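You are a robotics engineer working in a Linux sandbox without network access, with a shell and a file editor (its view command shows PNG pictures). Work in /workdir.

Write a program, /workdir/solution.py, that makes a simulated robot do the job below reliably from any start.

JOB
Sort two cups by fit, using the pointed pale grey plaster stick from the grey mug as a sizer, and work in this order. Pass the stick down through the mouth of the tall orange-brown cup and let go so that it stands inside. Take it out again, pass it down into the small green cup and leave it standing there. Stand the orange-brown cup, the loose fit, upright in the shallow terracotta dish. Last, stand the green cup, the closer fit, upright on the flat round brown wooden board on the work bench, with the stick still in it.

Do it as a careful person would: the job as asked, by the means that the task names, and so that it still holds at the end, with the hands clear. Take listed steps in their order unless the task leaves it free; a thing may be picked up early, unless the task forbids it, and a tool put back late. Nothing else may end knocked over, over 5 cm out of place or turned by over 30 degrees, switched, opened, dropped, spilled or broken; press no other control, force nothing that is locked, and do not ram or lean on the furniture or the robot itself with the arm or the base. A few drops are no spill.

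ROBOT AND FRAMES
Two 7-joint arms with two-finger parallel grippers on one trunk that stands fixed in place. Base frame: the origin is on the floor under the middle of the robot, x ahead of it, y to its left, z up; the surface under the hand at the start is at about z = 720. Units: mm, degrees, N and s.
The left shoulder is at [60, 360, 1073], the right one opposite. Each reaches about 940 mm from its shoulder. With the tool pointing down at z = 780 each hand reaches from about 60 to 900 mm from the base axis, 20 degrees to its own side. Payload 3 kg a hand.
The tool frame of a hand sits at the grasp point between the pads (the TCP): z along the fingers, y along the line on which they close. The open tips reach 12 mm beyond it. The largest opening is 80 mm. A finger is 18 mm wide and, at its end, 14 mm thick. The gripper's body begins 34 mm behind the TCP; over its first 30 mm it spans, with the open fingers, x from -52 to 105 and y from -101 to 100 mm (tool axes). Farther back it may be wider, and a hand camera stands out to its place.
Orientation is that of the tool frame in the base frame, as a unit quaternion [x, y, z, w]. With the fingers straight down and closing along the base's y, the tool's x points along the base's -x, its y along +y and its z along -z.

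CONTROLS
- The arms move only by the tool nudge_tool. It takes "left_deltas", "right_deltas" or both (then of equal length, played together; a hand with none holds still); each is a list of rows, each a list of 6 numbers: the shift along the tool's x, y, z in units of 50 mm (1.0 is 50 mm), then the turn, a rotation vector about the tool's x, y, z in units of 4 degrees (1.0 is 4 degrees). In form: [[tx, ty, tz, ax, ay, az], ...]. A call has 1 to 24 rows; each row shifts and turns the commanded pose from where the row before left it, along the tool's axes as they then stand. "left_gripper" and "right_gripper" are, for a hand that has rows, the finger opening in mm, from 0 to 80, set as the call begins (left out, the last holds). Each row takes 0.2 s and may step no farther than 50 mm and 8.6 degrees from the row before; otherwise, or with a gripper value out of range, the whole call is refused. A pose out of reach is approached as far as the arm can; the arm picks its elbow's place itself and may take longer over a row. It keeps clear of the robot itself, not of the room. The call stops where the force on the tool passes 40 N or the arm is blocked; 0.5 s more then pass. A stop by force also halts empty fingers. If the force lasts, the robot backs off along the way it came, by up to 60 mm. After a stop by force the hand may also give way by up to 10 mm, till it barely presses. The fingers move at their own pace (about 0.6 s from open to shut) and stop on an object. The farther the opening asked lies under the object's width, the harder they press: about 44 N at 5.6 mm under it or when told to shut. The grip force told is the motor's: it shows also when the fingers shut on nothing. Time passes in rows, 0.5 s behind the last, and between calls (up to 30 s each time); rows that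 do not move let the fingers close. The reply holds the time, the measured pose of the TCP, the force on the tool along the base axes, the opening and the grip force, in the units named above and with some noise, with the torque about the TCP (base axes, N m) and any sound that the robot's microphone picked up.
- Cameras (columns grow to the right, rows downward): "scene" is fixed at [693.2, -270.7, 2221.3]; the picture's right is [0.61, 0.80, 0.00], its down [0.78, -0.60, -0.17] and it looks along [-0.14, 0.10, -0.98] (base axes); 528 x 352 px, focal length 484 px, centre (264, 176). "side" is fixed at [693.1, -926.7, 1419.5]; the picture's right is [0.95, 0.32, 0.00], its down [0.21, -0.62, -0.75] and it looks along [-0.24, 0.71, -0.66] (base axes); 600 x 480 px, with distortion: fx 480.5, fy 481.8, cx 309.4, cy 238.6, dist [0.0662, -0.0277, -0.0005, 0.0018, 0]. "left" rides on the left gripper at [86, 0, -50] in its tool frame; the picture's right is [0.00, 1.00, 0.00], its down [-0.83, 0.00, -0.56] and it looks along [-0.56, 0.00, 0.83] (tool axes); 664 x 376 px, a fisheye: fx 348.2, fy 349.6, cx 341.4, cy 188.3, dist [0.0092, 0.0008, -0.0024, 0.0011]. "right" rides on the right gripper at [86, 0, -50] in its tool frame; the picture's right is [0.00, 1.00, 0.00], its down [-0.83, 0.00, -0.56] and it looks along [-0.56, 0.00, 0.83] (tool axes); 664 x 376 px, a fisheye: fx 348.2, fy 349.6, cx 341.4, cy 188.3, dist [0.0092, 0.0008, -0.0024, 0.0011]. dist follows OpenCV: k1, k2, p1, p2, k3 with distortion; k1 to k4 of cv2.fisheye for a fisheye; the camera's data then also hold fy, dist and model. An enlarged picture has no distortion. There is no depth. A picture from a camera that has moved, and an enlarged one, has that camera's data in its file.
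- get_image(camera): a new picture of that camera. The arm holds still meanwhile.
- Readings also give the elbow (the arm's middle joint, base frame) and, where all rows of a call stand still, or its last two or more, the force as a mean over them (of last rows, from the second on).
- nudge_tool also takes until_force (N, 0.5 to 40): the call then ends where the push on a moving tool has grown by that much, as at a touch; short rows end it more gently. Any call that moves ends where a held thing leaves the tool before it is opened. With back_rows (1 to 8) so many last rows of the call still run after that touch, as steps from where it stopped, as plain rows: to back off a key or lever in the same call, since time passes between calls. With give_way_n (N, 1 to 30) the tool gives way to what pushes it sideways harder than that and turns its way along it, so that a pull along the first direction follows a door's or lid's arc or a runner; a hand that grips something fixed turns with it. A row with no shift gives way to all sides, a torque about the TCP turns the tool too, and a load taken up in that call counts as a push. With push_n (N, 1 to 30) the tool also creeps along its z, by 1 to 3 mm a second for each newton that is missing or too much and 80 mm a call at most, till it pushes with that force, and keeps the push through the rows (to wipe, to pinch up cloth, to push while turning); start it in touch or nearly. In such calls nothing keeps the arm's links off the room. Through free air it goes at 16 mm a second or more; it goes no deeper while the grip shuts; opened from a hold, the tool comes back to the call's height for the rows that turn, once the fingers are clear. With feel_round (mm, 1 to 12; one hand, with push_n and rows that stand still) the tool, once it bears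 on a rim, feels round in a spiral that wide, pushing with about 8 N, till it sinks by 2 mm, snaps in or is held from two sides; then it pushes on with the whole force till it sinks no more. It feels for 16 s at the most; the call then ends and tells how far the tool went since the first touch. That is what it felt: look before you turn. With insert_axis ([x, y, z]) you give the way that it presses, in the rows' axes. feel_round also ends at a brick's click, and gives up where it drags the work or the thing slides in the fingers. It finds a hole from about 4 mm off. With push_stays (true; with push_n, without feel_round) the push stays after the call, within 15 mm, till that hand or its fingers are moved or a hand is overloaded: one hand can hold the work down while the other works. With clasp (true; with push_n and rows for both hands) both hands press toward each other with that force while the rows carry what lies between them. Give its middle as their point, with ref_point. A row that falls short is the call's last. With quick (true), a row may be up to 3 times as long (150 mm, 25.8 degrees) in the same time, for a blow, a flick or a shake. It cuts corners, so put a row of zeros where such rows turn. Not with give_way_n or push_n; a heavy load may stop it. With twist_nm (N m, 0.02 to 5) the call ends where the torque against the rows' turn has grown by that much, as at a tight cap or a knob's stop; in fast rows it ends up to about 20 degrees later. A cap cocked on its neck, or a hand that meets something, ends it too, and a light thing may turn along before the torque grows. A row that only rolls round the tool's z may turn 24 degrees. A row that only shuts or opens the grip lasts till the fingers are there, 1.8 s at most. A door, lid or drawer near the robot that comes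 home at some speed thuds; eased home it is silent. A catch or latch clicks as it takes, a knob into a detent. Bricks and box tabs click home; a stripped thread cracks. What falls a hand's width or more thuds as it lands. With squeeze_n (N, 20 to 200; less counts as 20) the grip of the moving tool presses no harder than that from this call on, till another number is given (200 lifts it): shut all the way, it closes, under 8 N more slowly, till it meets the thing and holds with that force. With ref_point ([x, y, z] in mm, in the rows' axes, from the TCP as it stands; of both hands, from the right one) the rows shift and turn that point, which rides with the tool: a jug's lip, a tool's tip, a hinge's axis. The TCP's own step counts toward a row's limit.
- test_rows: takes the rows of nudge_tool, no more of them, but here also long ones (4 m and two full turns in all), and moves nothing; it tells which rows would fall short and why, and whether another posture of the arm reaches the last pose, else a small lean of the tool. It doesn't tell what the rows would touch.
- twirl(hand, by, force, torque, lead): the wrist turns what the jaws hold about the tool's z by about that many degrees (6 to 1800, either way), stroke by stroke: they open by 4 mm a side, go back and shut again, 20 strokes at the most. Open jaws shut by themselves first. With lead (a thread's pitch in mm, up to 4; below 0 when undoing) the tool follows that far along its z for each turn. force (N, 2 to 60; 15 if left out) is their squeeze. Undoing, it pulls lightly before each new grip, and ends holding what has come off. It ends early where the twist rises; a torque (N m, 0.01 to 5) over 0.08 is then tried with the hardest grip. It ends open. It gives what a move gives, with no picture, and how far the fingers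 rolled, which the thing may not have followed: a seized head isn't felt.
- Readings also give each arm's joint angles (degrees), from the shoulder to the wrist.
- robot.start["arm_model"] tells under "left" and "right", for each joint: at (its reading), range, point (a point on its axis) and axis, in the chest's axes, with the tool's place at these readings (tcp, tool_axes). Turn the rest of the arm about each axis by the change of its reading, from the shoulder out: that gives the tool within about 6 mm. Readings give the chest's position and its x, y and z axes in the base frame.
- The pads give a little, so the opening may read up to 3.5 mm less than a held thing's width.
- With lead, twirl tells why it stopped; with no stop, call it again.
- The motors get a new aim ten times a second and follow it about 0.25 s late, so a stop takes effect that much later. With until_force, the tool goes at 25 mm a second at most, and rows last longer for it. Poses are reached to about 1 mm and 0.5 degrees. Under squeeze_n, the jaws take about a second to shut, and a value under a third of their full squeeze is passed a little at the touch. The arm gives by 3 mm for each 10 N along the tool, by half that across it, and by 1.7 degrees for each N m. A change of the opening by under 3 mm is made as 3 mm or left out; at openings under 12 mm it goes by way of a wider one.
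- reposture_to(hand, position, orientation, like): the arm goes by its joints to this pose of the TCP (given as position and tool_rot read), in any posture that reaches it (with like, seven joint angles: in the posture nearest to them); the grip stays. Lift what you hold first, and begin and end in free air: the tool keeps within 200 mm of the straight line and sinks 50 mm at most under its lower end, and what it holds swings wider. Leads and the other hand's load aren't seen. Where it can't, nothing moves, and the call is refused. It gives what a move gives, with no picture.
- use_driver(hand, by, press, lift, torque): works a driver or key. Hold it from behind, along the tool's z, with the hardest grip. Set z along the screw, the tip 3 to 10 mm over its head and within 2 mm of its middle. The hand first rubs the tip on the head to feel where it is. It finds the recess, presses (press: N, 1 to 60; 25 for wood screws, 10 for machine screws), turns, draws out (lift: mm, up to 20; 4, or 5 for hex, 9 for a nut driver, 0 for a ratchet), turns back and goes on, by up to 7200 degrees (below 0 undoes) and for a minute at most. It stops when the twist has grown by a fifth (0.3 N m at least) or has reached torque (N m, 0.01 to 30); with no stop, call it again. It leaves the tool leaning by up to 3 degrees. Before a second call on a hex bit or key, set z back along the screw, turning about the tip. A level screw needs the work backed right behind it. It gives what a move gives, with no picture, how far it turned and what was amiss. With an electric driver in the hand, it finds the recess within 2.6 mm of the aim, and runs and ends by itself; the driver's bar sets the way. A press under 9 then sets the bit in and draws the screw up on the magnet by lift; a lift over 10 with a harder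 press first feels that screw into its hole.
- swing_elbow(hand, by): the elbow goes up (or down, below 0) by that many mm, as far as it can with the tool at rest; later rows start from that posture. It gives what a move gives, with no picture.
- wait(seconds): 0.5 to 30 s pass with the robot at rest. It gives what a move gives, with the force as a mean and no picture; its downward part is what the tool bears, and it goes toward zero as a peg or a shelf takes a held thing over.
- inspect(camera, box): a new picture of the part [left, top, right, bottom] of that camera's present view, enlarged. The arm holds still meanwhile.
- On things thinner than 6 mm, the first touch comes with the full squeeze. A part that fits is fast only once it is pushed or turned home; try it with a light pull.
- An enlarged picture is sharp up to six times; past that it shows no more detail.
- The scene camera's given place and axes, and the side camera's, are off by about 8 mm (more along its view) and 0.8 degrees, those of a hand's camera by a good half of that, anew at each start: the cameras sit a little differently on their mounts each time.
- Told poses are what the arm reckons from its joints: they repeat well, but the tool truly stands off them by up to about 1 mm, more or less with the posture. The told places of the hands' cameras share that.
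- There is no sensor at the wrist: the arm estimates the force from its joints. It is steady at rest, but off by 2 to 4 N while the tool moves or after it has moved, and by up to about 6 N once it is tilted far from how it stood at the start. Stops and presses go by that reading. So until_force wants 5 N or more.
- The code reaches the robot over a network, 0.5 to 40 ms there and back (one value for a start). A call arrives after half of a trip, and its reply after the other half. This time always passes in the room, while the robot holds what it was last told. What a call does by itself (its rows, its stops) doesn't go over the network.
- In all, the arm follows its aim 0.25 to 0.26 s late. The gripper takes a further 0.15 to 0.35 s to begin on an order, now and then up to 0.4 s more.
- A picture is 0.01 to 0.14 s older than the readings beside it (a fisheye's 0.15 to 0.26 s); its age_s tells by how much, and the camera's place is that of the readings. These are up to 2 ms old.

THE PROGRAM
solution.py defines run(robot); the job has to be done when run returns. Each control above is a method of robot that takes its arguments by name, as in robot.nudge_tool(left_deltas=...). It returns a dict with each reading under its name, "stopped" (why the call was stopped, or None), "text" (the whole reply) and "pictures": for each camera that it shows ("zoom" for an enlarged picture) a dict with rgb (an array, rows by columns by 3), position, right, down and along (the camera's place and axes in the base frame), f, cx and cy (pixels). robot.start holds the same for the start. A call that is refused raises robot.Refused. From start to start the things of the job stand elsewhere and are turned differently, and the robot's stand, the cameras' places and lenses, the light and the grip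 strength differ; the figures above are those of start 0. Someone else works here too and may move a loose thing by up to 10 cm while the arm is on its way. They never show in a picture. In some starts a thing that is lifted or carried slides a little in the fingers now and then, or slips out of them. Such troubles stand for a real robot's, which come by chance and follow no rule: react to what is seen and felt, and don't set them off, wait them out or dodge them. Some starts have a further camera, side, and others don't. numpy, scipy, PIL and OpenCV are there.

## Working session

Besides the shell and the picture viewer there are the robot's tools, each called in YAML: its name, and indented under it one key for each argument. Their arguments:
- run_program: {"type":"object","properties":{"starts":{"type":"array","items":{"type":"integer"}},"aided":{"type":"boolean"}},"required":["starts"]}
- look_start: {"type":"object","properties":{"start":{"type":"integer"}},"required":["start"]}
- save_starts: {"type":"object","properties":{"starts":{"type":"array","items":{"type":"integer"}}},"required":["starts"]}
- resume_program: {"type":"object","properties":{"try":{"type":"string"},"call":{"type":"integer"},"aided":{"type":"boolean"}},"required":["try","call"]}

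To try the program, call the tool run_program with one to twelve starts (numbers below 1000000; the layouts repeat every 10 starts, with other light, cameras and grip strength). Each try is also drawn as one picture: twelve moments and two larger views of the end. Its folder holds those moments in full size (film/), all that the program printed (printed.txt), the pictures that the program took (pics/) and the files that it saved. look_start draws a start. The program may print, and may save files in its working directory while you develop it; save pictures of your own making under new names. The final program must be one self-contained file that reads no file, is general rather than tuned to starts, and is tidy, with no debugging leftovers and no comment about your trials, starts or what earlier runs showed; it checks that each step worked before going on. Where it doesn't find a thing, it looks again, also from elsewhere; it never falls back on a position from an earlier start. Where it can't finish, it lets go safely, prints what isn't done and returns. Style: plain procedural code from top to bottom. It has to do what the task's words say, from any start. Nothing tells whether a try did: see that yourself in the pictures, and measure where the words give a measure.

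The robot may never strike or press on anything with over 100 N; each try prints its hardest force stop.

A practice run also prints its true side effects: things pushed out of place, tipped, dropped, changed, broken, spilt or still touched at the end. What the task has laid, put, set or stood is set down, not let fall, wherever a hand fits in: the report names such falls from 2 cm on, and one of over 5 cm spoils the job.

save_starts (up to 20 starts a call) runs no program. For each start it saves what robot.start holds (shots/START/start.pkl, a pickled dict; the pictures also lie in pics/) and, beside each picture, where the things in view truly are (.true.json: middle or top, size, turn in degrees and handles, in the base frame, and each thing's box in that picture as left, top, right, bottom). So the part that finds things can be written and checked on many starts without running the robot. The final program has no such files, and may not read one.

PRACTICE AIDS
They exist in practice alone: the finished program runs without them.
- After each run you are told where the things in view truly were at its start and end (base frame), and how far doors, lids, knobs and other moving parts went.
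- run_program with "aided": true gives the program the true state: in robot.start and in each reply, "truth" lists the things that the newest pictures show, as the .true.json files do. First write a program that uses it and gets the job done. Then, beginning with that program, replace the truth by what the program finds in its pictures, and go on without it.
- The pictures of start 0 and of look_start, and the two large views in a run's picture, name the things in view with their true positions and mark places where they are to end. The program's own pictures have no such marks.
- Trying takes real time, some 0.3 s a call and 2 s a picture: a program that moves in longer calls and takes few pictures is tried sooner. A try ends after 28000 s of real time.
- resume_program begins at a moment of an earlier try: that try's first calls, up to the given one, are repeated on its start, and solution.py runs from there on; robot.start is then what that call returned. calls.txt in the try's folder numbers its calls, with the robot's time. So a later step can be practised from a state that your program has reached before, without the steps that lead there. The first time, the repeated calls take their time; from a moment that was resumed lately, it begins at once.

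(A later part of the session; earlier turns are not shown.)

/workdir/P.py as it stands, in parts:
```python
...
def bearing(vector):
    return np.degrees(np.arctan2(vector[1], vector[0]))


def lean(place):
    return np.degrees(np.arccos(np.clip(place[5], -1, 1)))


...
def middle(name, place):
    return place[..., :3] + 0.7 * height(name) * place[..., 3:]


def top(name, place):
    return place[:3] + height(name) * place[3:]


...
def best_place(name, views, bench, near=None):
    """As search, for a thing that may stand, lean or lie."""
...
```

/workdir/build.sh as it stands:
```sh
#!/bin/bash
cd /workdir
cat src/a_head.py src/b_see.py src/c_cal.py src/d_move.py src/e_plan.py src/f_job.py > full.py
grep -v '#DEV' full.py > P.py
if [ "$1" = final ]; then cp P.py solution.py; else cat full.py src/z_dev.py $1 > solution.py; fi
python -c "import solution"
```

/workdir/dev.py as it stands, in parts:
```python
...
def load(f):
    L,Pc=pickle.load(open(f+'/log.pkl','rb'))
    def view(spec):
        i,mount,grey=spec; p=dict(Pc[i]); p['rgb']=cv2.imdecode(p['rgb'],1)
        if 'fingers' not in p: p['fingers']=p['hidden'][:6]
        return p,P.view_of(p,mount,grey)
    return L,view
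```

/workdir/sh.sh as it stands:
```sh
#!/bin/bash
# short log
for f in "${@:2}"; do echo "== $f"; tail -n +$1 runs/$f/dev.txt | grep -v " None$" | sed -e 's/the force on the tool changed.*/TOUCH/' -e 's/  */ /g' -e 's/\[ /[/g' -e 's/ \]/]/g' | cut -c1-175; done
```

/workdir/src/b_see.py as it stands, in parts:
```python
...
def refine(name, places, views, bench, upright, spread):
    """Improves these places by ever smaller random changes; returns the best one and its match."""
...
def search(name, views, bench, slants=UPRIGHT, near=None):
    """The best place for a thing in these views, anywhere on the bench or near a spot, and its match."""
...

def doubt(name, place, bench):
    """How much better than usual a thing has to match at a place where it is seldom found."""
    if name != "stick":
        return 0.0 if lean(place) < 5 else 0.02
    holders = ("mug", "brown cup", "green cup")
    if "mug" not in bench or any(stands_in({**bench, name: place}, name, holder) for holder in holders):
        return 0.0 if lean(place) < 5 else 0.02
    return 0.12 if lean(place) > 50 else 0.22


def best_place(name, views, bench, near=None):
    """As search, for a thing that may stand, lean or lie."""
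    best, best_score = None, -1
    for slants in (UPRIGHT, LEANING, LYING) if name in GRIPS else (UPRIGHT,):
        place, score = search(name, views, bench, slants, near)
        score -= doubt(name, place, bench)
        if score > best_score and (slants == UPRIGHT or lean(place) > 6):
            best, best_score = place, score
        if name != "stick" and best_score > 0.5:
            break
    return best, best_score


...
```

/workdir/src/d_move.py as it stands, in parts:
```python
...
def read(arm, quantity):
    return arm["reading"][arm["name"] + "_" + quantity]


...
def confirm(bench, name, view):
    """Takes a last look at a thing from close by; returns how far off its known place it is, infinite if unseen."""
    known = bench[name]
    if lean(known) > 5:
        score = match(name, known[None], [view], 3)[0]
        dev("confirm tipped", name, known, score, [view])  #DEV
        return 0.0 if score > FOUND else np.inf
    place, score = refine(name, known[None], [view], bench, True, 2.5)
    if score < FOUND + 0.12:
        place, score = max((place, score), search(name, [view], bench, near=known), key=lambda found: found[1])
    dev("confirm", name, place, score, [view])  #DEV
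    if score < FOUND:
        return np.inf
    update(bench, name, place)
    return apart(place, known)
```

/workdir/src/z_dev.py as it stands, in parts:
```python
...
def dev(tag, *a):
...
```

```bash
cd /workdir && ./sh.sh 24 029_start45 029_start49 029_start50 | cut -c1-150 | grep -v "locate #[0-9]* board"
```

```text
== 029_start45
156s c108 DROP 98 left [610.3 96.3 844.1 -172.3 -55.9] w 61.8 0.1 F [-2.0, 0.3, -1.3] 
172s c121 neighbour 0.12 #13 green cup [575.1 62.2 720.] 0.32 err [6.1 8.2 7.] tilt 88
179s c127 locate #15 green cup [590.9 78.1 744.5] lean 88@-134 0.63 err [0.4 1.8 1.5] tilt 88
186s c133 locate #16 green cup [546.9 33. 749.] lean 94@46 0.59 err [-0.5 1.2 2.9] tilt 88
192s c138 plan green cup None left (50, (0, 0, -5), 90, 70, 49, 0, 0) [582. 69. 750.5 45.7 -3.9]
200s c143 confirm tipped #17 green cup [546.9 33. 749.] lean 94@46 0.64 err [-0.5 1.2 2.9] tilt 88
206s c147 take green cup True (50, (0, 0, -5), 90, 70, 49, 0, 0) [582. 69. 750.5 45.7 -3.9] left [582.2 69.6 751.1 45.7 -4.] w 70.8 0.1 F [-0.5, -1.3,
208s c148 shut green cup left [582.3 69.5 751.2 45.7 -4.] w 45.3 30.9 F [-0.6, -1.0, 0.0] 
228s c157 lower [536.5 39.3 754.7 -180. -0.1] left [537.4 39.3 775.9 -179.9 -0.1] w 45.0 30.3 F [0.3, 0.4, 0.3] TOUCH
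244s c170 locate #18 green cup [522.9 59.7 744.7] lean 89@-19 0.64 err [-0.8 1.6 1.3] tilt 88
250s c178 plan green cup None left (50, (0, 0, -5), 110, 70, 49, 0, 0) [568.5 44. 750.3 -19. 21.]
258s c183 confirm tipped #19 green cup [522.9 59.7 744.7] lean 89@-19 0.69 err [-0.8 1.6 1.3] tilt 88
264s c187 take green cup True (50, (0, 0, -5), 110, 70, 49, 0, 0) [568.5 44. 750.3 -19. 21.] left [568.3 44.6 749.6 -19.1 21.1] w 70.2 0.1 F [-1.8, -0
265s c188 shut green cup left [568.6 44.9 749.7 -18.7 20.9] w 48.6 30.9 F [-2.0, -0.4, -0.5] 
285s c198 lower [506.9 57.2 753.1 -180. 19.9] left [507.3 57.1 749.7 -180. 19.8] w 48.6 30.4 F [-1.0, -1.3, 0.7] TOUCH
300s c210 locate #20 green cup [492.6 59.3 749.4] lean 94@1 0.59 err [-1.5 1.7 3.] tilt 88
306s c214 plan green cup None left (22, (0, 0, -5), 110, 70, 49, 0, 0) [513.2 59.6 752.5 0.8 15.7]
314s c219 confirm tipped #21 green cup [492.6 59.3 749.4] lean 94@1 0.67 err [-1.5 1.7 3.] tilt 88
320s c223 take green cup True (22, (0, 0, -5), 110, 70, 49, 0, 0) [513.2 59.6 752.5 0.8 15.7] left [512.6 60.3 752.6 0.7 15.6] w 69.6 0.1 F [-1.9, -0.
321s c224 shut green cup left [512.5 60.3 752.6 0.7 15.6] w 48.0 31.6 F [-1.4, -0.3, -1.4] 
336s c237 locate #22 green cup [556.6 60.3 744.7] lean 89@179 0.62 err [-0.4 1.6 1.3] tilt 88
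336s c241 plan green cup None left (48, (0, 0, -3), -56, 68, 49, 0, 0) [507. 60.8 748.1 -0.7 33.]
346s c246 confirm tipped #23 green cup [556.6 60.3 744.7] lean 89@179 0.67 err [-0.4 1.6 1.3] tilt 88
352s c250 take green cup True (48, (0, 0, -3), -56, 68, 49, 0, 0) [507. 60.8 748.1 -0.7 33.] left [506.2 61.6 747.8 -0.6 32.5] w 66.9 0.0 F [-1.5, 0.2
354s c251 shut green cup left [506.5 61.1 747.8 -0.6 32.6] w 48.6 30.9 F [-1.3, 0.9, 0.1] 
372s c264 lower [557.8 56.3 770.1 93.5 -56.3] left [558. 56.4 771.4 93.3 -56.3] w 48.6 30.3 F [-2.3, 0.3, -0.4] TOUCH
389s c276 locate #24 green cup [558.3 54.2 720.] 0.67 err [-0.7 1.2 0.] 
396s c282 locate #25 stick [602.4 230.5 723.8] lean 66@-129 0.43 err [2. 17.9 11.6] tilt 78
404s c288 locate #26 stick [545.1 124.5 724.2] lean 79@66 0.60 err [-0.3 1.6 -0.4] tilt 78
412s c294 locate #27 stick [545.1 124.5 724.1] lean 79@66 0.60 err [-0.4 1.6 0.] tilt 78
418s c298 plan stick board left (84, (0, 0, -7), 75, 42.0, 26, 0.9, 0) [579.1 200.1 747.5 65.8 -3.8]
426s c303 confirm tipped #28 stick [545.1 124.5 724.1] lean 79@66 0.73 err [-0.4 1.6 0.] tilt 78
432s c307 take stick True (84, (0, 0, -7), 75, 42.0, 26, 0.9, 0) [579.1 200.1 747.5 65.8 -3.8] left [579.3 200.5 746.8 65.9 -3.9] w 41.7 0.1 F [-0.3, 
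434s c308 shut stick left [579.4 200.4 746.9 65.9 -3.9] w 26.4 30.9 F [-0.4, -0.5, 0.6] 
435s c310 carry failed left [578.5 200.6 838.2 65.8 -4.] w 0.0 23.3 F [-1.8, 0.7, -1.6] the held thing left the tool; the commanded p
451s c322 locate #29 green cup [558.6 54. 720.] 0.67 err [-0.4 1. 0.] 
458s c328 locate #30 stick [494.1 174. 722.6] lean 38@-86 0.12 err [165.4 -151.5 751.6] tilt 78
476s c342 hunt #31 stick [817.8 -510.7 764.8] lean 113@-57 0.30 err [515.3 -844.8 728.3] tilt 78
500s c358 hunt #32 stick [969.9 -116.1 723.7] lean 61@154 0.36 err [594.8 -385.5 735.7] tilt 78
513s c366 locate #33 stick [955.4 -125.5 722.4] lean 35@-170 0.38 err [592.7 -421.9 753.3] tilt 78
513s c368 plan stick green cup right (89, (0, 0, 0), 0, 38, 26, 0, 0) [905.1 -134. 795.3 9.6 35.]
521s c373 confirm tipped #34 stick [955.4 -125.5 722.4] lean 35@-170 0.20 err [592.7 -421.9 753.3] tilt 78
531s c380 locate #35 green cup [557.9 54.2 720.] 0.68 err [-1.1 1.2 0.] 
538s c388 locate #36 stick [873.5 -53.8 722.9] lean 44@-101 0.12 err [535.1 -383.2 748.] tilt 78
560s c404 hunt #37 stick [820.9 -515. 761.1] lean 110@-60 0.30 err [516.3 -851.4 726.6] tilt 78
582s c420 hunt #38 stick [441.3 -626.8 723.7] lean 62@-97 0.25 err [104.2 -967. 734.8] tilt 78
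608s c436 hunt #39 stick [533.9 -633.4 722.] lean 29@-99 0.31 err [198.4 -951.3 755.9] tilt 78
Stopped: the stick is nowhere to be seen.
Not done: standing the stick in the green cup.
Not done: standing the green cup on the board.
== 029_start49
153s c108 DROP 100 left [667.2 293.5 848.6 -173.4 -56.] w 62.0 0.0 F [0.0, -2.9, 1.8] 
170s c121 neighbour 0.12 #13 green cup [652.6 258.5 720.] 0.34 err [3.6 7.5 7.] tilt 88
176s c127 locate #15 green cup [662.2 278.2 744.7] lean 89@-116 0.68 err [-0.4 -0.7 1.3] tilt 88
184s c133 locate #16 green cup [662.1 278. 744.8] lean 89@-116 0.67 err [-0.5 -0.9 1.2] tilt 88
184s c135 plan green cup None left (48, (0, 0, -3), -56, 68, 49, 0, 0) [640.4 233.3 748. 64. 33.2]
192s c140 confirm tipped #17 green cup [662.1 278. 744.8] lean 89@-116 0.58 err [-0.5 -0.9 1.2] tilt 88
198s c144 take green cup True (48, (0, 0, -3), -56, 68, 49, 0, 0) [640.4 233.3 748. 64. 33.2] left [641.1 233.5 747.9 63.8 33.2] w 68.0 0.1 F [0.4, -2
200s c145 shut green cup left [641. 233.3 747.4 63.8 33.3] w 48.4 32.9 F [0.8, -2.8, 1.7] 
222s c156 lower [666.6 119.7 769.4 -166.6 -55.8] left [666.9 119.9 770.2 -166.7 -55.6] w 48.4 33.2 F [-0.8, -2.2, 4.4] TOUCH
238s c168 locate #18 green cup [670. 120.1 720.] 0.68 err [-1. -0.9 0.] 
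244s c174 locate #19 stick [659.5 259.6 753.8] lean 105@-122 0.63 err [-0.8 -0.5 1.4] tilt 102
252s c180 locate #20 stick [659. 259.6 754.7] lean 106@-121 0.63 err [-1.1 -0.5 1.6] tilt 102
258s c284 plan stick dish right (66, (0, 0, -7), -105, 47.0, 31, 0.0, 0) [625.9 205.2 744. 58.6 0.6]
273s c289 confirm tipped #21 stick [659. 259.6 754.7] lean 106@-121 0.72 err [-1.1 -0.5 1.6] tilt 102
279s c293 take stick True (66, (0, 0, -7), -105, 47.0, 31, 0.0, 0) [625.9 205.2 744. 58.6 0.6] right [624.7 203.8 743.6 58.7 0.6] w 46.9 0.0 F [1.3, -
281s c294 shut stick right [625.1 204. 744.5 58.7 0.6] w 32.2 32.5 F [1.8, -3.3, 0.3] 
292s c300 confirm #22 dish [603.7 -347.9 720.] 0.61 err [-0.3 -0.9 0.] 
303s c305 lower [595.8 -347.8 755.2 0. -26.] right [596.4 -347.6 753.3 0.1 -25.8] w 32.2 32.8 F [0.7, -1.3, 3.0] TOUCH
320s c317 locate #23 green cup [670.8 119.9 720.] 0.65 err [-0.2 -1.1 0.] 
328s c323 locate #24 stick [658.7 -347.8 731.1] lean 78@178 0.62 err [-0.1 -0.9 0.7] tilt 78
328s c325 plan stick green cup right (68, (0, 0, -6), -58, 46, 31, 6, 0) [590.1 -345.5 750.9 -1.9 20.]
335s c330 confirm tipped #25 stick [658.7 -347.8 731.1] lean 78@178 0.69 err [-0.1 -0.9 0.7] tilt 78
341s c334 take stick True (68, (0, 0, -6), -58, 46, 31, 6, 0) [590.1 -345.5 750.9 -1.9 20.] right [590.2 -345.1 750.3 -1.8 20.3] w 47.3 0.0 F [-0.8, -
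343s c335 shut stick right [590.4 -345.1 750.3 -1.9 19.8] w 32.2 32.6 F [-0.2, 0.1, 0.3] 
356s c341 confirm #26 green cup [807.4 76.3 720.] 0.01 err [136.4 -44.7 0.] 
359s c344 confirm #27 green cup [808.2 88.3 720.] 0.01 err [137.2 -32.7 0.] 
365s c349 confirm #28 mug [631.7 -50.5 720.] 0.41 err [1.7 -0.5 0.] 
372s c353 lower [627.7 -48.1 796.8 143.4 -58.2] right [627.9 -47.7 798.6 143.4 -58.1] w 32.2 33.0 F [-0.5, -2.3, 2.2] TOUCH
386s c365 locate #29 green cup [670.8 119.9 720.] 0.65 err [-0.2 -1.1 0.] 
393s c371 locate #30 stick [631.2 -51. 726.] 0.71 err [1.2 -1. 0.] 
393s c373 plan stick green cup right (89, (0, 0, 0), 0, 38, 26, 0, 0) [631.2 -51. 815. 113.4 0.]
402s c378 confirm #31 stick [630.5 -51.1 726.] 0.57 err [0.5 -1.1 0.] 
407s c382 take stick True (89, (0, 0, 0), 0, 38, 26, 0, 0) [630.5 -51.1 815. 113.4 0.] right [630.7 -51.4 815.2 113.5 -0.3] w 38.2 0.1 F [-0.3, -1.0, 
409s c383 shut stick right [630.7 -51.4 815.1 113.5 -0.3] w 25.7 32.9 F [-0.3, -1.0, 0.2] 
414s c388 held 0.45 #32 stick [672.6 117.8 802.] 0.46 err [2.2 -2.5 2.] tilt 1
414s c388 confirm #33 green cup [671.3 119.2 720.] 0.59 err [0.3 -1.8 0.] 
422s c392 lower [671.4 118.9 815.1 113.2 -0.3] right [671.9 118.5 816.3 113.4 0.1] w 25.7 33.2 F [0.7, -1.8, 0.6] TOUCH
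435s c404 locate #34 stick [671.9 119.5 726.] 0.65 err [0.9 -1.5 -1.] 
451s c412 locate #35 green cup [670.1 120.2 720.] 0.53 err [-0.9 -0.8 0.] 
451s c414 plan green cup board left (48, (0, 0, -3), -56, 68, 49, 0, 0) [667.7 119.7 769.7 -166.5 -56.]
459s c419 confirm #36 green cup [670.5 120.4 720.] 0.57 err [-0.5 -0.6 0.] 
465s c423 take green cup True (48, (0, 0, -3), -56, 68, 49, 0, 0) [668.1 119.8 769.7 -166.5 -56.] left [667.5 119. 769.3 -166.5 -55.7] w 68.2 0.2 F [-
467s c424 shut green cup left [667.5 119.2 769.4 -166.6 -55.6] w 48.4 32.9 F [-0.2, -1.6, 3.5] 
474s c429 confirm #37 board [706.4 379.6 720.] 0.62 err [-1.6 -0.4 0.5] 
479s c433 lower [703.3 378.7 778.4 -173.3 -55.6] left [703.4 379.1 778.4 -173.3 -55.6] w 48.4 33.1 F [1.7, -2.9, 1.2] TOUCH
495s c445 locate #38 green cup [706.3 379.2 729.] 0.55 err [0.3 -0.8 0.] 
501s c450 locate #39 stick [715.4 378. 736.] lean 14@161 0.65 err [1.7 -1.6 -1.6] tilt 8
515s c458 locate #40 brown cup [568.4 -163. 720.] 0.70 err [0.4 -1. 0.] 
Done: the brown cup stands in the dish, the green cup with the stick on the board.
== 029_start50
150s c108 DROP 97 left [519.4 136.2 868.6 -170.8 -56.2] w 61.9 0.0 F [0.2, 1.8, -0.5] 
166s c121 neighbour 0.11 #13 green cup [509.4 82.6 720.] 0.33 err [3.4 7.6 7.] tilt 88
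173s c127 locate #15 green cup [520. 103.6 744.4] lean 88@-118 0.62 err [-0.5 1.2 1.6] tilt 88
180s c133 locate #16 green cup [490.4 47.7 748.1] lean 93@62 0.57 err [-1.1 0.1 2.4] tilt 88
186s c139 plan green cup None left (36, (0, 0, -5), 90, 70, 49, 0, 0) [507.4 79.7 751.2 62.2 -3.]
194s c144 confirm tipped #17 green cup [490.4 47.7 748.1] lean 93@62 0.60 err [-1.1 0.1 2.4] tilt 88
199s c148 take green cup True (36, (0, 0, -5), 90, 70, 49, 0, 0) [507.4 79.7 751.2 62.2 -3.] left [507.4 80.3 751.7 62. -3.2] w 70.8 0.1 F [-1.2, 0.2,
201s c149 shut green cup left [507.3 79.9 751.9 62. -3.2] w 47.4 21.7 F [-1.6, 0.0, 0.9] 
219s c162 locate #18 green cup [523.9 101.3 744.8] lean 89@-118 0.63 err [-0.4 0.8 1.2] tilt 88
219s c165 plan green cup None left (48, (0, 0, -3), -62, 68, 49, 0.5, 0) [501.1 57.5 748.1 62.5 27.3]
234s c171 confirm tipped #19 green cup [523.9 101.3 744.8] lean 89@-118 0.53 err [-0.4 0.8 1.2] tilt 88
241s c175 take green cup True (48, (0, 0, -3), -62, 68, 49, 0.5, 0) [501.1 57.5 748.1 62.5 27.3] left [501.2 57.2 748. 62.4 27.4] w 67.4 0.1 F [0.2, 0
242s c176 shut green cup left [501.1 57.4 748. 62.5 27.3] w 47.8 21.0 F [-0.1, 0.1, -1.0] 
260s c202 locate #20 green cup [513.2 106.9 744.7] lean 89@-116 0.62 err [-0.3 1. 2.3] tilt 88
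260s c204 plan green cup None left (48, (0, 0, -3), -56, 68, 49, 0, 0) [491.6 62.3 748.2 64.2 32.8]
272s c210 confirm tipped #21 green cup [513.2 106.9 744.7] lean 89@-116 0.54 err [-0.3 1. 2.3] tilt 88
278s c214 take green cup True (48, (0, 0, -3), -56, 68, 49, 0, 0) [491.6 62.3 748.2 64.2 32.8] left [491.9 63.2 748.2 64.2 33.] w 67.9 0.1 F [1.1, 2.3
279s c215 shut green cup left [491.9 63.1 748.2 64.2 33.] w 48.1 21.0 F [0.9, 2.3, 0.2] 
308s c227 lower [567.2 46. 768.8 -246.9 -55.9] left [567.5 45.6 769.7 -246.7 -55.9] w 48.1 21.3 F [-1.7, 1.2, 0.1] TOUCH
325s c239 locate #22 green cup [569.7 42.3 720.] 0.65 err [-0.3 0.3 0.] 
332s c245 locate #23 stick [505.9 70.5 751.9] lean 104@-122 0.58 err [0.2 1.2 0.8] tilt 102
340s c251 locate #24 stick [505.8 70.2 751.5] lean 103@-122 0.57 err [0.2 0.8 0.6] tilt 102
345s c275 plan stick board left (38, (0, 0, -7), 60, 32.0, 16, 1.4, 0) [483.9 34.6 747.9 -121.7 -43.3]
356s c280 confirm tipped #25 stick [505.8 70.2 751.5] lean 103@-122 0.69 err [0.2 0.8 0.6] tilt 102
362s c284 take stick True (38, (0, 0, -7), 60, 32.0, 16, 1.4, 0) [483.9 34.6 747.9 -121.7 -43.3] left [483.6 35. 747.5 -122. -43.8] w 32.0 0.1 F [0.3,
363s c285 shut stick left [483.7 35. 747.5 -122. -43.8] w 16.1 20.7 F [0.6, 1.1, 0.2] 
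370s c290 confirm #26 board [572.1 216. 720.] 0.55 err [-0.9 -0. 0.5] 
380s c294 lower [587.6 216.2 750.6 -180. -19.5] left [587.6 215.6 747.8 -179.7 -19.6] w 16.1 20.9 F [0.9, -0.4, 0.0] TOUCH
395s c306 locate #27 green cup [569.9 42.4 720.] 0.65 err [-0.1 0.4 0.] 
402s c312 locate #28 stick [624.8 215.7 733.1] lean 77@-179 0.60 err [-0.8 1. 1.4] tilt 78
402s c314 plan stick green cup left (68, (0, 0, -6), 48, 46, 31, 6, 0) [555.5 214.8 753.3 -179.3 -29.3]
412s c319 confirm tipped #29 stick [624.8 215.7 733.1] lean 77@-179 0.72 err [-0.8 1. 1.4] tilt 78
418s c323 take stick True (68, (0, 0, -6), 48, 46, 31, 6, 0) [555.5 214.8 753.3 -179.3 -29.3] left [555. 214.7 753.3 -179.7 -29.5] w 46.0 0.1 F [0.2, 
420s c324 shut stick left [555. 214.8 753.3 -179.7 -29.5] w 32.2 20.8 F [0.3, 1.3, -0.9] 
433s c330 confirm #30 green cup [570.2 42.9 720.] 0.54 err [0.2 0.9 0.] 
440s c334 lower [566.5 45.2 798.6 -26.9 47.8] left [567.1 45.8 801. -26.8 47.9] w 32.2 21.0 F [-1.4, 2.0, -0.6] TOUCH
455s c346 locate #31 stick [568.6 41.6 726.] 0.57 err [-1.4 -0.4 -1.] 
462s c351 locate #32 green cup [569.7 42.6 720.] 0.50 err [-0.3 0.6 0.] 
462s c353 plan green cup board left (48, (0, 0, -3), -56, 68, 49, 0, 0) [567.4 41.7 769.7 -156.9 -56.]
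472s c358 confirm #33 green cup [569.9 42.7 720.] 0.58 err [-0.1 0.7 0.] 
478s c362 take green cup True (48, (0, 0, -3), -56, 68, 49, 0, 0) [567.7 41.7 769.7 -156.9 -56.] left [568. 42.3 769.1 -157.2 -56.3] w 68.1 0.0 F [-1.
480s c363 shut green cup left [567.5 42.3 769.2 -156.9 -55.9] w 48.1 21.4 F [0.6, 2.4, -0.7] 
486s c368 confirm #34 board [571. 216.1 720.] 0.53 err [-2. 0.1 0.5] 
491s c372 lower [568.5 216.4 778.2 -170.7 -55.9] left [568.3 215.8 778.3 -170.8 -55.7] w 48.1 20.6 F [0.7, 2.0, -0.4] TOUCH
507s c384 locate #35 green cup [571. 216.1 729.] 0.53 err [-0. 0.1 0.] 
513s c389 locate #36 stick [570.4 215.3 735.] 0.61 err [0.4 0.3 -1.] 
526s c397 locate #37 brown cup [481.3 -213.8 720.] 0.68 err [-1.7 0.2 0.] 
Done: the brown cup stands in the dish, the green cup with the stick on the board.
```

```bash
cd /workdir && python - <<'EOF'
def sub(f, a, b):
    s = open(f).read(); assert s.count(a) == 1, (f, a, s.count(a)); open(f, 'w').write(s.replace(a, b))
sub('src/b_see.py', """        place, score = search(name, views, bench, slants, near)
        score -= doubt(name, place, bench)
""", """        place, score = search(name, views, bench, slants, near)
        if name != "stick" and lean(place) > 60:
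            end_for_end = np.r_[top(name, place), -place[3:]]
            place, score = better((place, score), refine(name, end_for_end[None], views, bench, False, 3))
        score -= doubt(name, place, bench)
""")
sub('src/b_see.py', """def doubt(name, place, bench):""", """def better(*finds):
    return max(finds, key=lambda find: find[1])


def doubt(name, place, bench):""")
sub('src/d_move.py', """max((place, score), search(name, [view], bench, near=known), key=lambda found: found[1])""", """better((place, score), search(name, [view], bench, near=known))""")
EOF
./build.sh final; awk 'length>120 {print FILENAME": "FNR": "length}' src/[a-f]_*.py; cat dev.py | head -40
```

```text
src/a_head.py: 65: 137
src/a_head.py: 145: 126
src/b_see.py: 153: 122
src/b_see.py: 211: 121
src/b_see.py: 228: 133
src/b_see.py: 233: 121
src/e_plan.py: 30: 130
src/e_plan.py: 35: 123
src/e_plan.py: 116: 138
src/e_plan.py: 119: 121
src/f_job.py: 24: 130
src/f_job.py: 25: 129
src/f_job.py: 41: 124
src/f_job.py: 77: 121
import pickle,numpy as np,cv2,itertools
import P
def hidden_of(last,h):
    from scipy.spatial.transform import Rotation as R
    A=R.from_quat(last[h+'_tool_rot']).as_matrix(); p=np.array(last[h+'_position'])
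    return [np.array(list(itertools.product(*b.T)))@A.T+p for b in P.hand_boxes(last[h+'_gripper_width'])[:6]]
def draw(im,view,name,place,col=(0,255,255),k=1):
    for pts,w in P.outlines(name,np.array(place)[None],view['eye'],12):
        uv=P.project(view,pts[0])
        for q,ww in zip(uv,w[0]):
            if ww>0 and abs(q).max()<5000: cv2.circle(im,tuple(int(v) for v in (q+.5)*k),1,col,-1)
def sheet(ims,C,out='view/a.png'):
    ims=list(ims)
    while len(ims)%C: ims.append(ims[0]*0)
    cv2.imwrite(out,np.vstack([np.hstack(ims[i:i+C]) for i in range(0,len(ims),C)]))
np.set_printoptions(suppress=True,linewidth=200)
NM={'plaster stopper':'stick','brown bisque cup':'brown cup','green cup':'green cup','terracotta dish':'dish','round bat':'board','grey mug':'mug'}
def crop(pic,view,name,place,size=260,label='',span=None,others=()):
    place=np.array(place,float)
    c=P.project(view,place[:3]+place[3:]*P.height(name)*0.65)
    if span is None: span=2.6*max(P.radius(name),28 if place[5]>0.7 else 45)*348/np.linalg.norm(view['eye']-place[:3]-place[3:]*P.height(name)*0.65)
    k=size/span; M=np.array([[k,0,size/2-k*c[0]],[0,k,size/2-k*c[1]]])
    im=cv2.warpAffine(pic['rgb'][:,:,::-1],M,(size,size),flags=cv2.INTER_CUBIC)
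    for nm,pl,col in [(name,place,(0,255,255))]+[(a,b,(255,0,255)) for a,b in others]:
      for pts,w in P.outlines(nm,np.array(pl,float)[None],view['eye'],7):
        for q,ww in zip(P.project(view,pts[0]),w[0]):
            if ww>0: cv2.circle(im,tuple(int(round(v)) for v in M@np.r_[q,1]),0,col,-1)
    cv2.putText(im,label,(3,14),0,0.45,(255,255,255),1)
    return im
def load14():
    import glob
    cal=pickle.load(open('cal14.pkl','rb')); D={}
    for f in sorted(glob.glob('runs/014_*/log.pkl')):
        L,T=pickle.load(open(f,'rb')); n=f.split('start')[1][:2]
        for e in L: e['v']=P.view_of(e['pic'],*cal[n,e['hand']])
        if n=='23': T['brown bisque cup']=np.array([526,-200,769.])
        D[n]=(L,T)
    return D
def load(f):
    L,Pc=pickle.load(open(f+'/log.pkl','rb'))
```

```bash
cd /workdir && cat > t18.py <<'EOF'
import dev,P,numpy as np
for run,ks in (('029_start45',(15,16,18,20,22)),('029_start50',(15,16,18,20)),('025_start35',(10,11,14)),('025_start39',(12,13,17))):
    L,view=dev.load('runs/'+run)
    for k in ks:
        e=L[k]; vs=[view(s)[1] for s in e['views']]
        out=[]
        for _ in range(3):
            pl,sc=P.best_place(e['name'],vs,e['bench'],near=P.middle(e['name'],e['place']))
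            out.append(f"{P.lean(pl):.0f}@{P.bearing(pl[3:]):.0f} {sc:.2f}")
        print(run,k,f"was {P.lean(e['place']):.0f}@{P.bearing(e['place'][3:]):.0f} {e['score']:.2f} |",out)
EOF
python t18.py
```

```text
029_start45 15 was 88@-134 0.63 | ['88@-134 0.63', '88@-134 0.63', '88@-134 0.63']
029_start45 16 was 94@46 0.59 | ['88@-134 0.64', '88@-134 0.64', '88@-134 0.64']
029_start45 18 was 89@-19 0.64 | ['89@-19 0.64', '89@-19 0.64', '89@-19 0.64']
029_start45 20 was 94@1 0.59 | ['89@-178 0.62', '89@-178 0.62', '89@-178 0.62']
029_start45 22 was 89@179 0.62 | ['89@179 0.62', '94@-1 0.59', '89@179 0.62']
029_start50 15 was 88@-118 0.62 | ['88@-118 0.62', '88@-118 0.62', '88@-118 0.62']
029_start50 16 was 93@62 0.57 | ['89@-118 0.63', '89@-118 0.63', '89@-118 0.63']
029_start50 18 was 89@-118 0.63 | ['89@-117 0.63', '89@-117 0.63', '93@63 0.58']
029_start50 20 was 89@-116 0.62 | ['89@-116 0.62', '89@-116 0.62', '89@-116 0.62']
025_start35 10 was 91@-87 0.46 | ['91@-87 0.46', '91@-87 0.46', '91@-87 0.46']
025_start35 11 was 90@91 0.42 | ['91@-87 0.48', '91@-87 0.48', '91@-87 0.48']
025_start35 14 was 89@0 0.66 | ['93@180 0.52', '89@-0 0.66', '89@-0 0.66']
025_start39 12 was 89@86 0.64 | ['89@85 0.64', '89@86 0.64', '87@85 0.61']
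025_start39 13 was 90@86 0.66 | ['90@86 0.66', '89@86 0.66', '90@86 0.66']
025_start39 17 was 89@179 0.64 | ['89@179 0.64', '89@180 0.64', '89@179 0.64']
```

```bash
cd /workdir && cat > t19.py <<'EOF'
import dev,P,numpy as np
for run,k in (('029_start45',22),('029_start50',18),('025_start35',14)):
    L,view=dev.load('runs/'+run)
    e=L[k]; vs=[view(s)[1] for s in e['views']]; n=e['name']
    for _ in range(6):
        o=[]
        for sl in (P.LEANING,P.LYING):
            pl,sc=P.search(n,vs,e['bench'],sl,P.middle(n,e['place']))
            o.append(f"{P.lean(pl):.0f}@{P.bearing(pl[3:]):.0f} {sc:.2f} {pl[:3].round()}")
            if P.lean(pl)>60:
                f=np.r_[P.top(n,pl),-pl[3:]]
                for sp in (3,6):
                    p2,s2=P.refine(n,f[None],vs,e['bench'],False,sp); o.append(f"->{s2:.2f}")
        print(run,k,*o)
EOF
python t19.py
```

```text
029_start45 22 35@161 0.38 [548.  58. 732.] 88@179 0.64 [556.  60. 745.] ->0.61 ->0.61
029_start45 22 35@161 0.38 [548.  58. 733.] 88@179 0.64 [556.  60. 745.] ->0.61 ->0.61
029_start45 22 88@179 0.64 [556.  60. 745.] ->0.61 ->0.61 89@179 0.64 [556.  60. 745.] ->0.61 ->0.61
029_start45 22 89@179 0.64 [556.  60. 745.] ->0.61 ->0.61 93@-1 0.61 [494.  62. 748.] ->0.64 ->0.64
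029_start45 22 88@179 0.64 [556.  60. 745.] ->0.61 ->0.61 93@-1 0.61 [494.  62. 749.] ->0.64 ->0.64
029_start45 22 88@179 0.64 [556.  60. 745.] ->0.61 ->0.61 94@-1 0.61 [494.  62. 749.] ->0.64 ->0.64
029_start50 18 89@-118 0.65 [524. 101. 745.] ->0.60 ->0.60 89@-117 0.65 [524. 101. 745.] ->0.60 ->0.60
029_start50 18 89@-117 0.65 [524. 101. 745.] ->0.60 ->0.60 89@-117 0.65 [524. 101. 745.] ->0.60 ->0.60
029_start50 18 89@-117 0.65 [524. 101. 745.] ->0.60 ->0.60 89@-118 0.65 [524. 101. 745.] ->0.60 ->0.60
029_start50 18 89@-118 0.65 [524. 101. 745.] ->0.60 ->0.60 89@-118 0.65 [524. 101. 745.] ->0.60 ->0.60
029_start50 18 93@62 0.60 [495.  46. 748.] ->0.65 ->0.65 89@-117 0.65 [524. 101. 745.] ->0.60 ->0.60
029_start50 18 93@62 0.60 [495.  46. 748.] ->0.65 ->0.65 89@-118 0.65 [524. 101. 745.] ->0.60 ->0.60
025_start35 14 89@-0 0.68 [ 490. -291.  758.] ->0.54 ->0.54 89@-0 0.68 [ 490. -291.  757.] ->0.54 ->0.54
025_start35 14 89@-0 0.68 [ 490. -291.  757.] ->0.54 ->0.54 89@-0 0.68 [ 490. -291.  758.] ->0.54 ->0.54
025_start35 14 89@-0 0.68 [ 490. -291.  757.] ->0.54 ->0.54 89@-0 0.68 [ 490. -291.  757.] ->0.54 ->0.54
025_start35 14 89@-0 0.68 [ 489. -291.  758.] ->0.54 ->0.54 89@-0 0.68 [ 490. -291.  758.] ->0.54 ->0.54
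025_start35 14 89@-0 0.68 [ 490. -291.  757.] ->0.54 ->0.54 89@-0 0.68 [ 490. -291.  757.] ->0.54 ->0.54
025_start35 14 71@-4 0.44 [ 490. -290.  751.] ->0.54 ->0.54 89@-0 0.68 [ 490. -291.  758.] ->0.54 ->0.54
```

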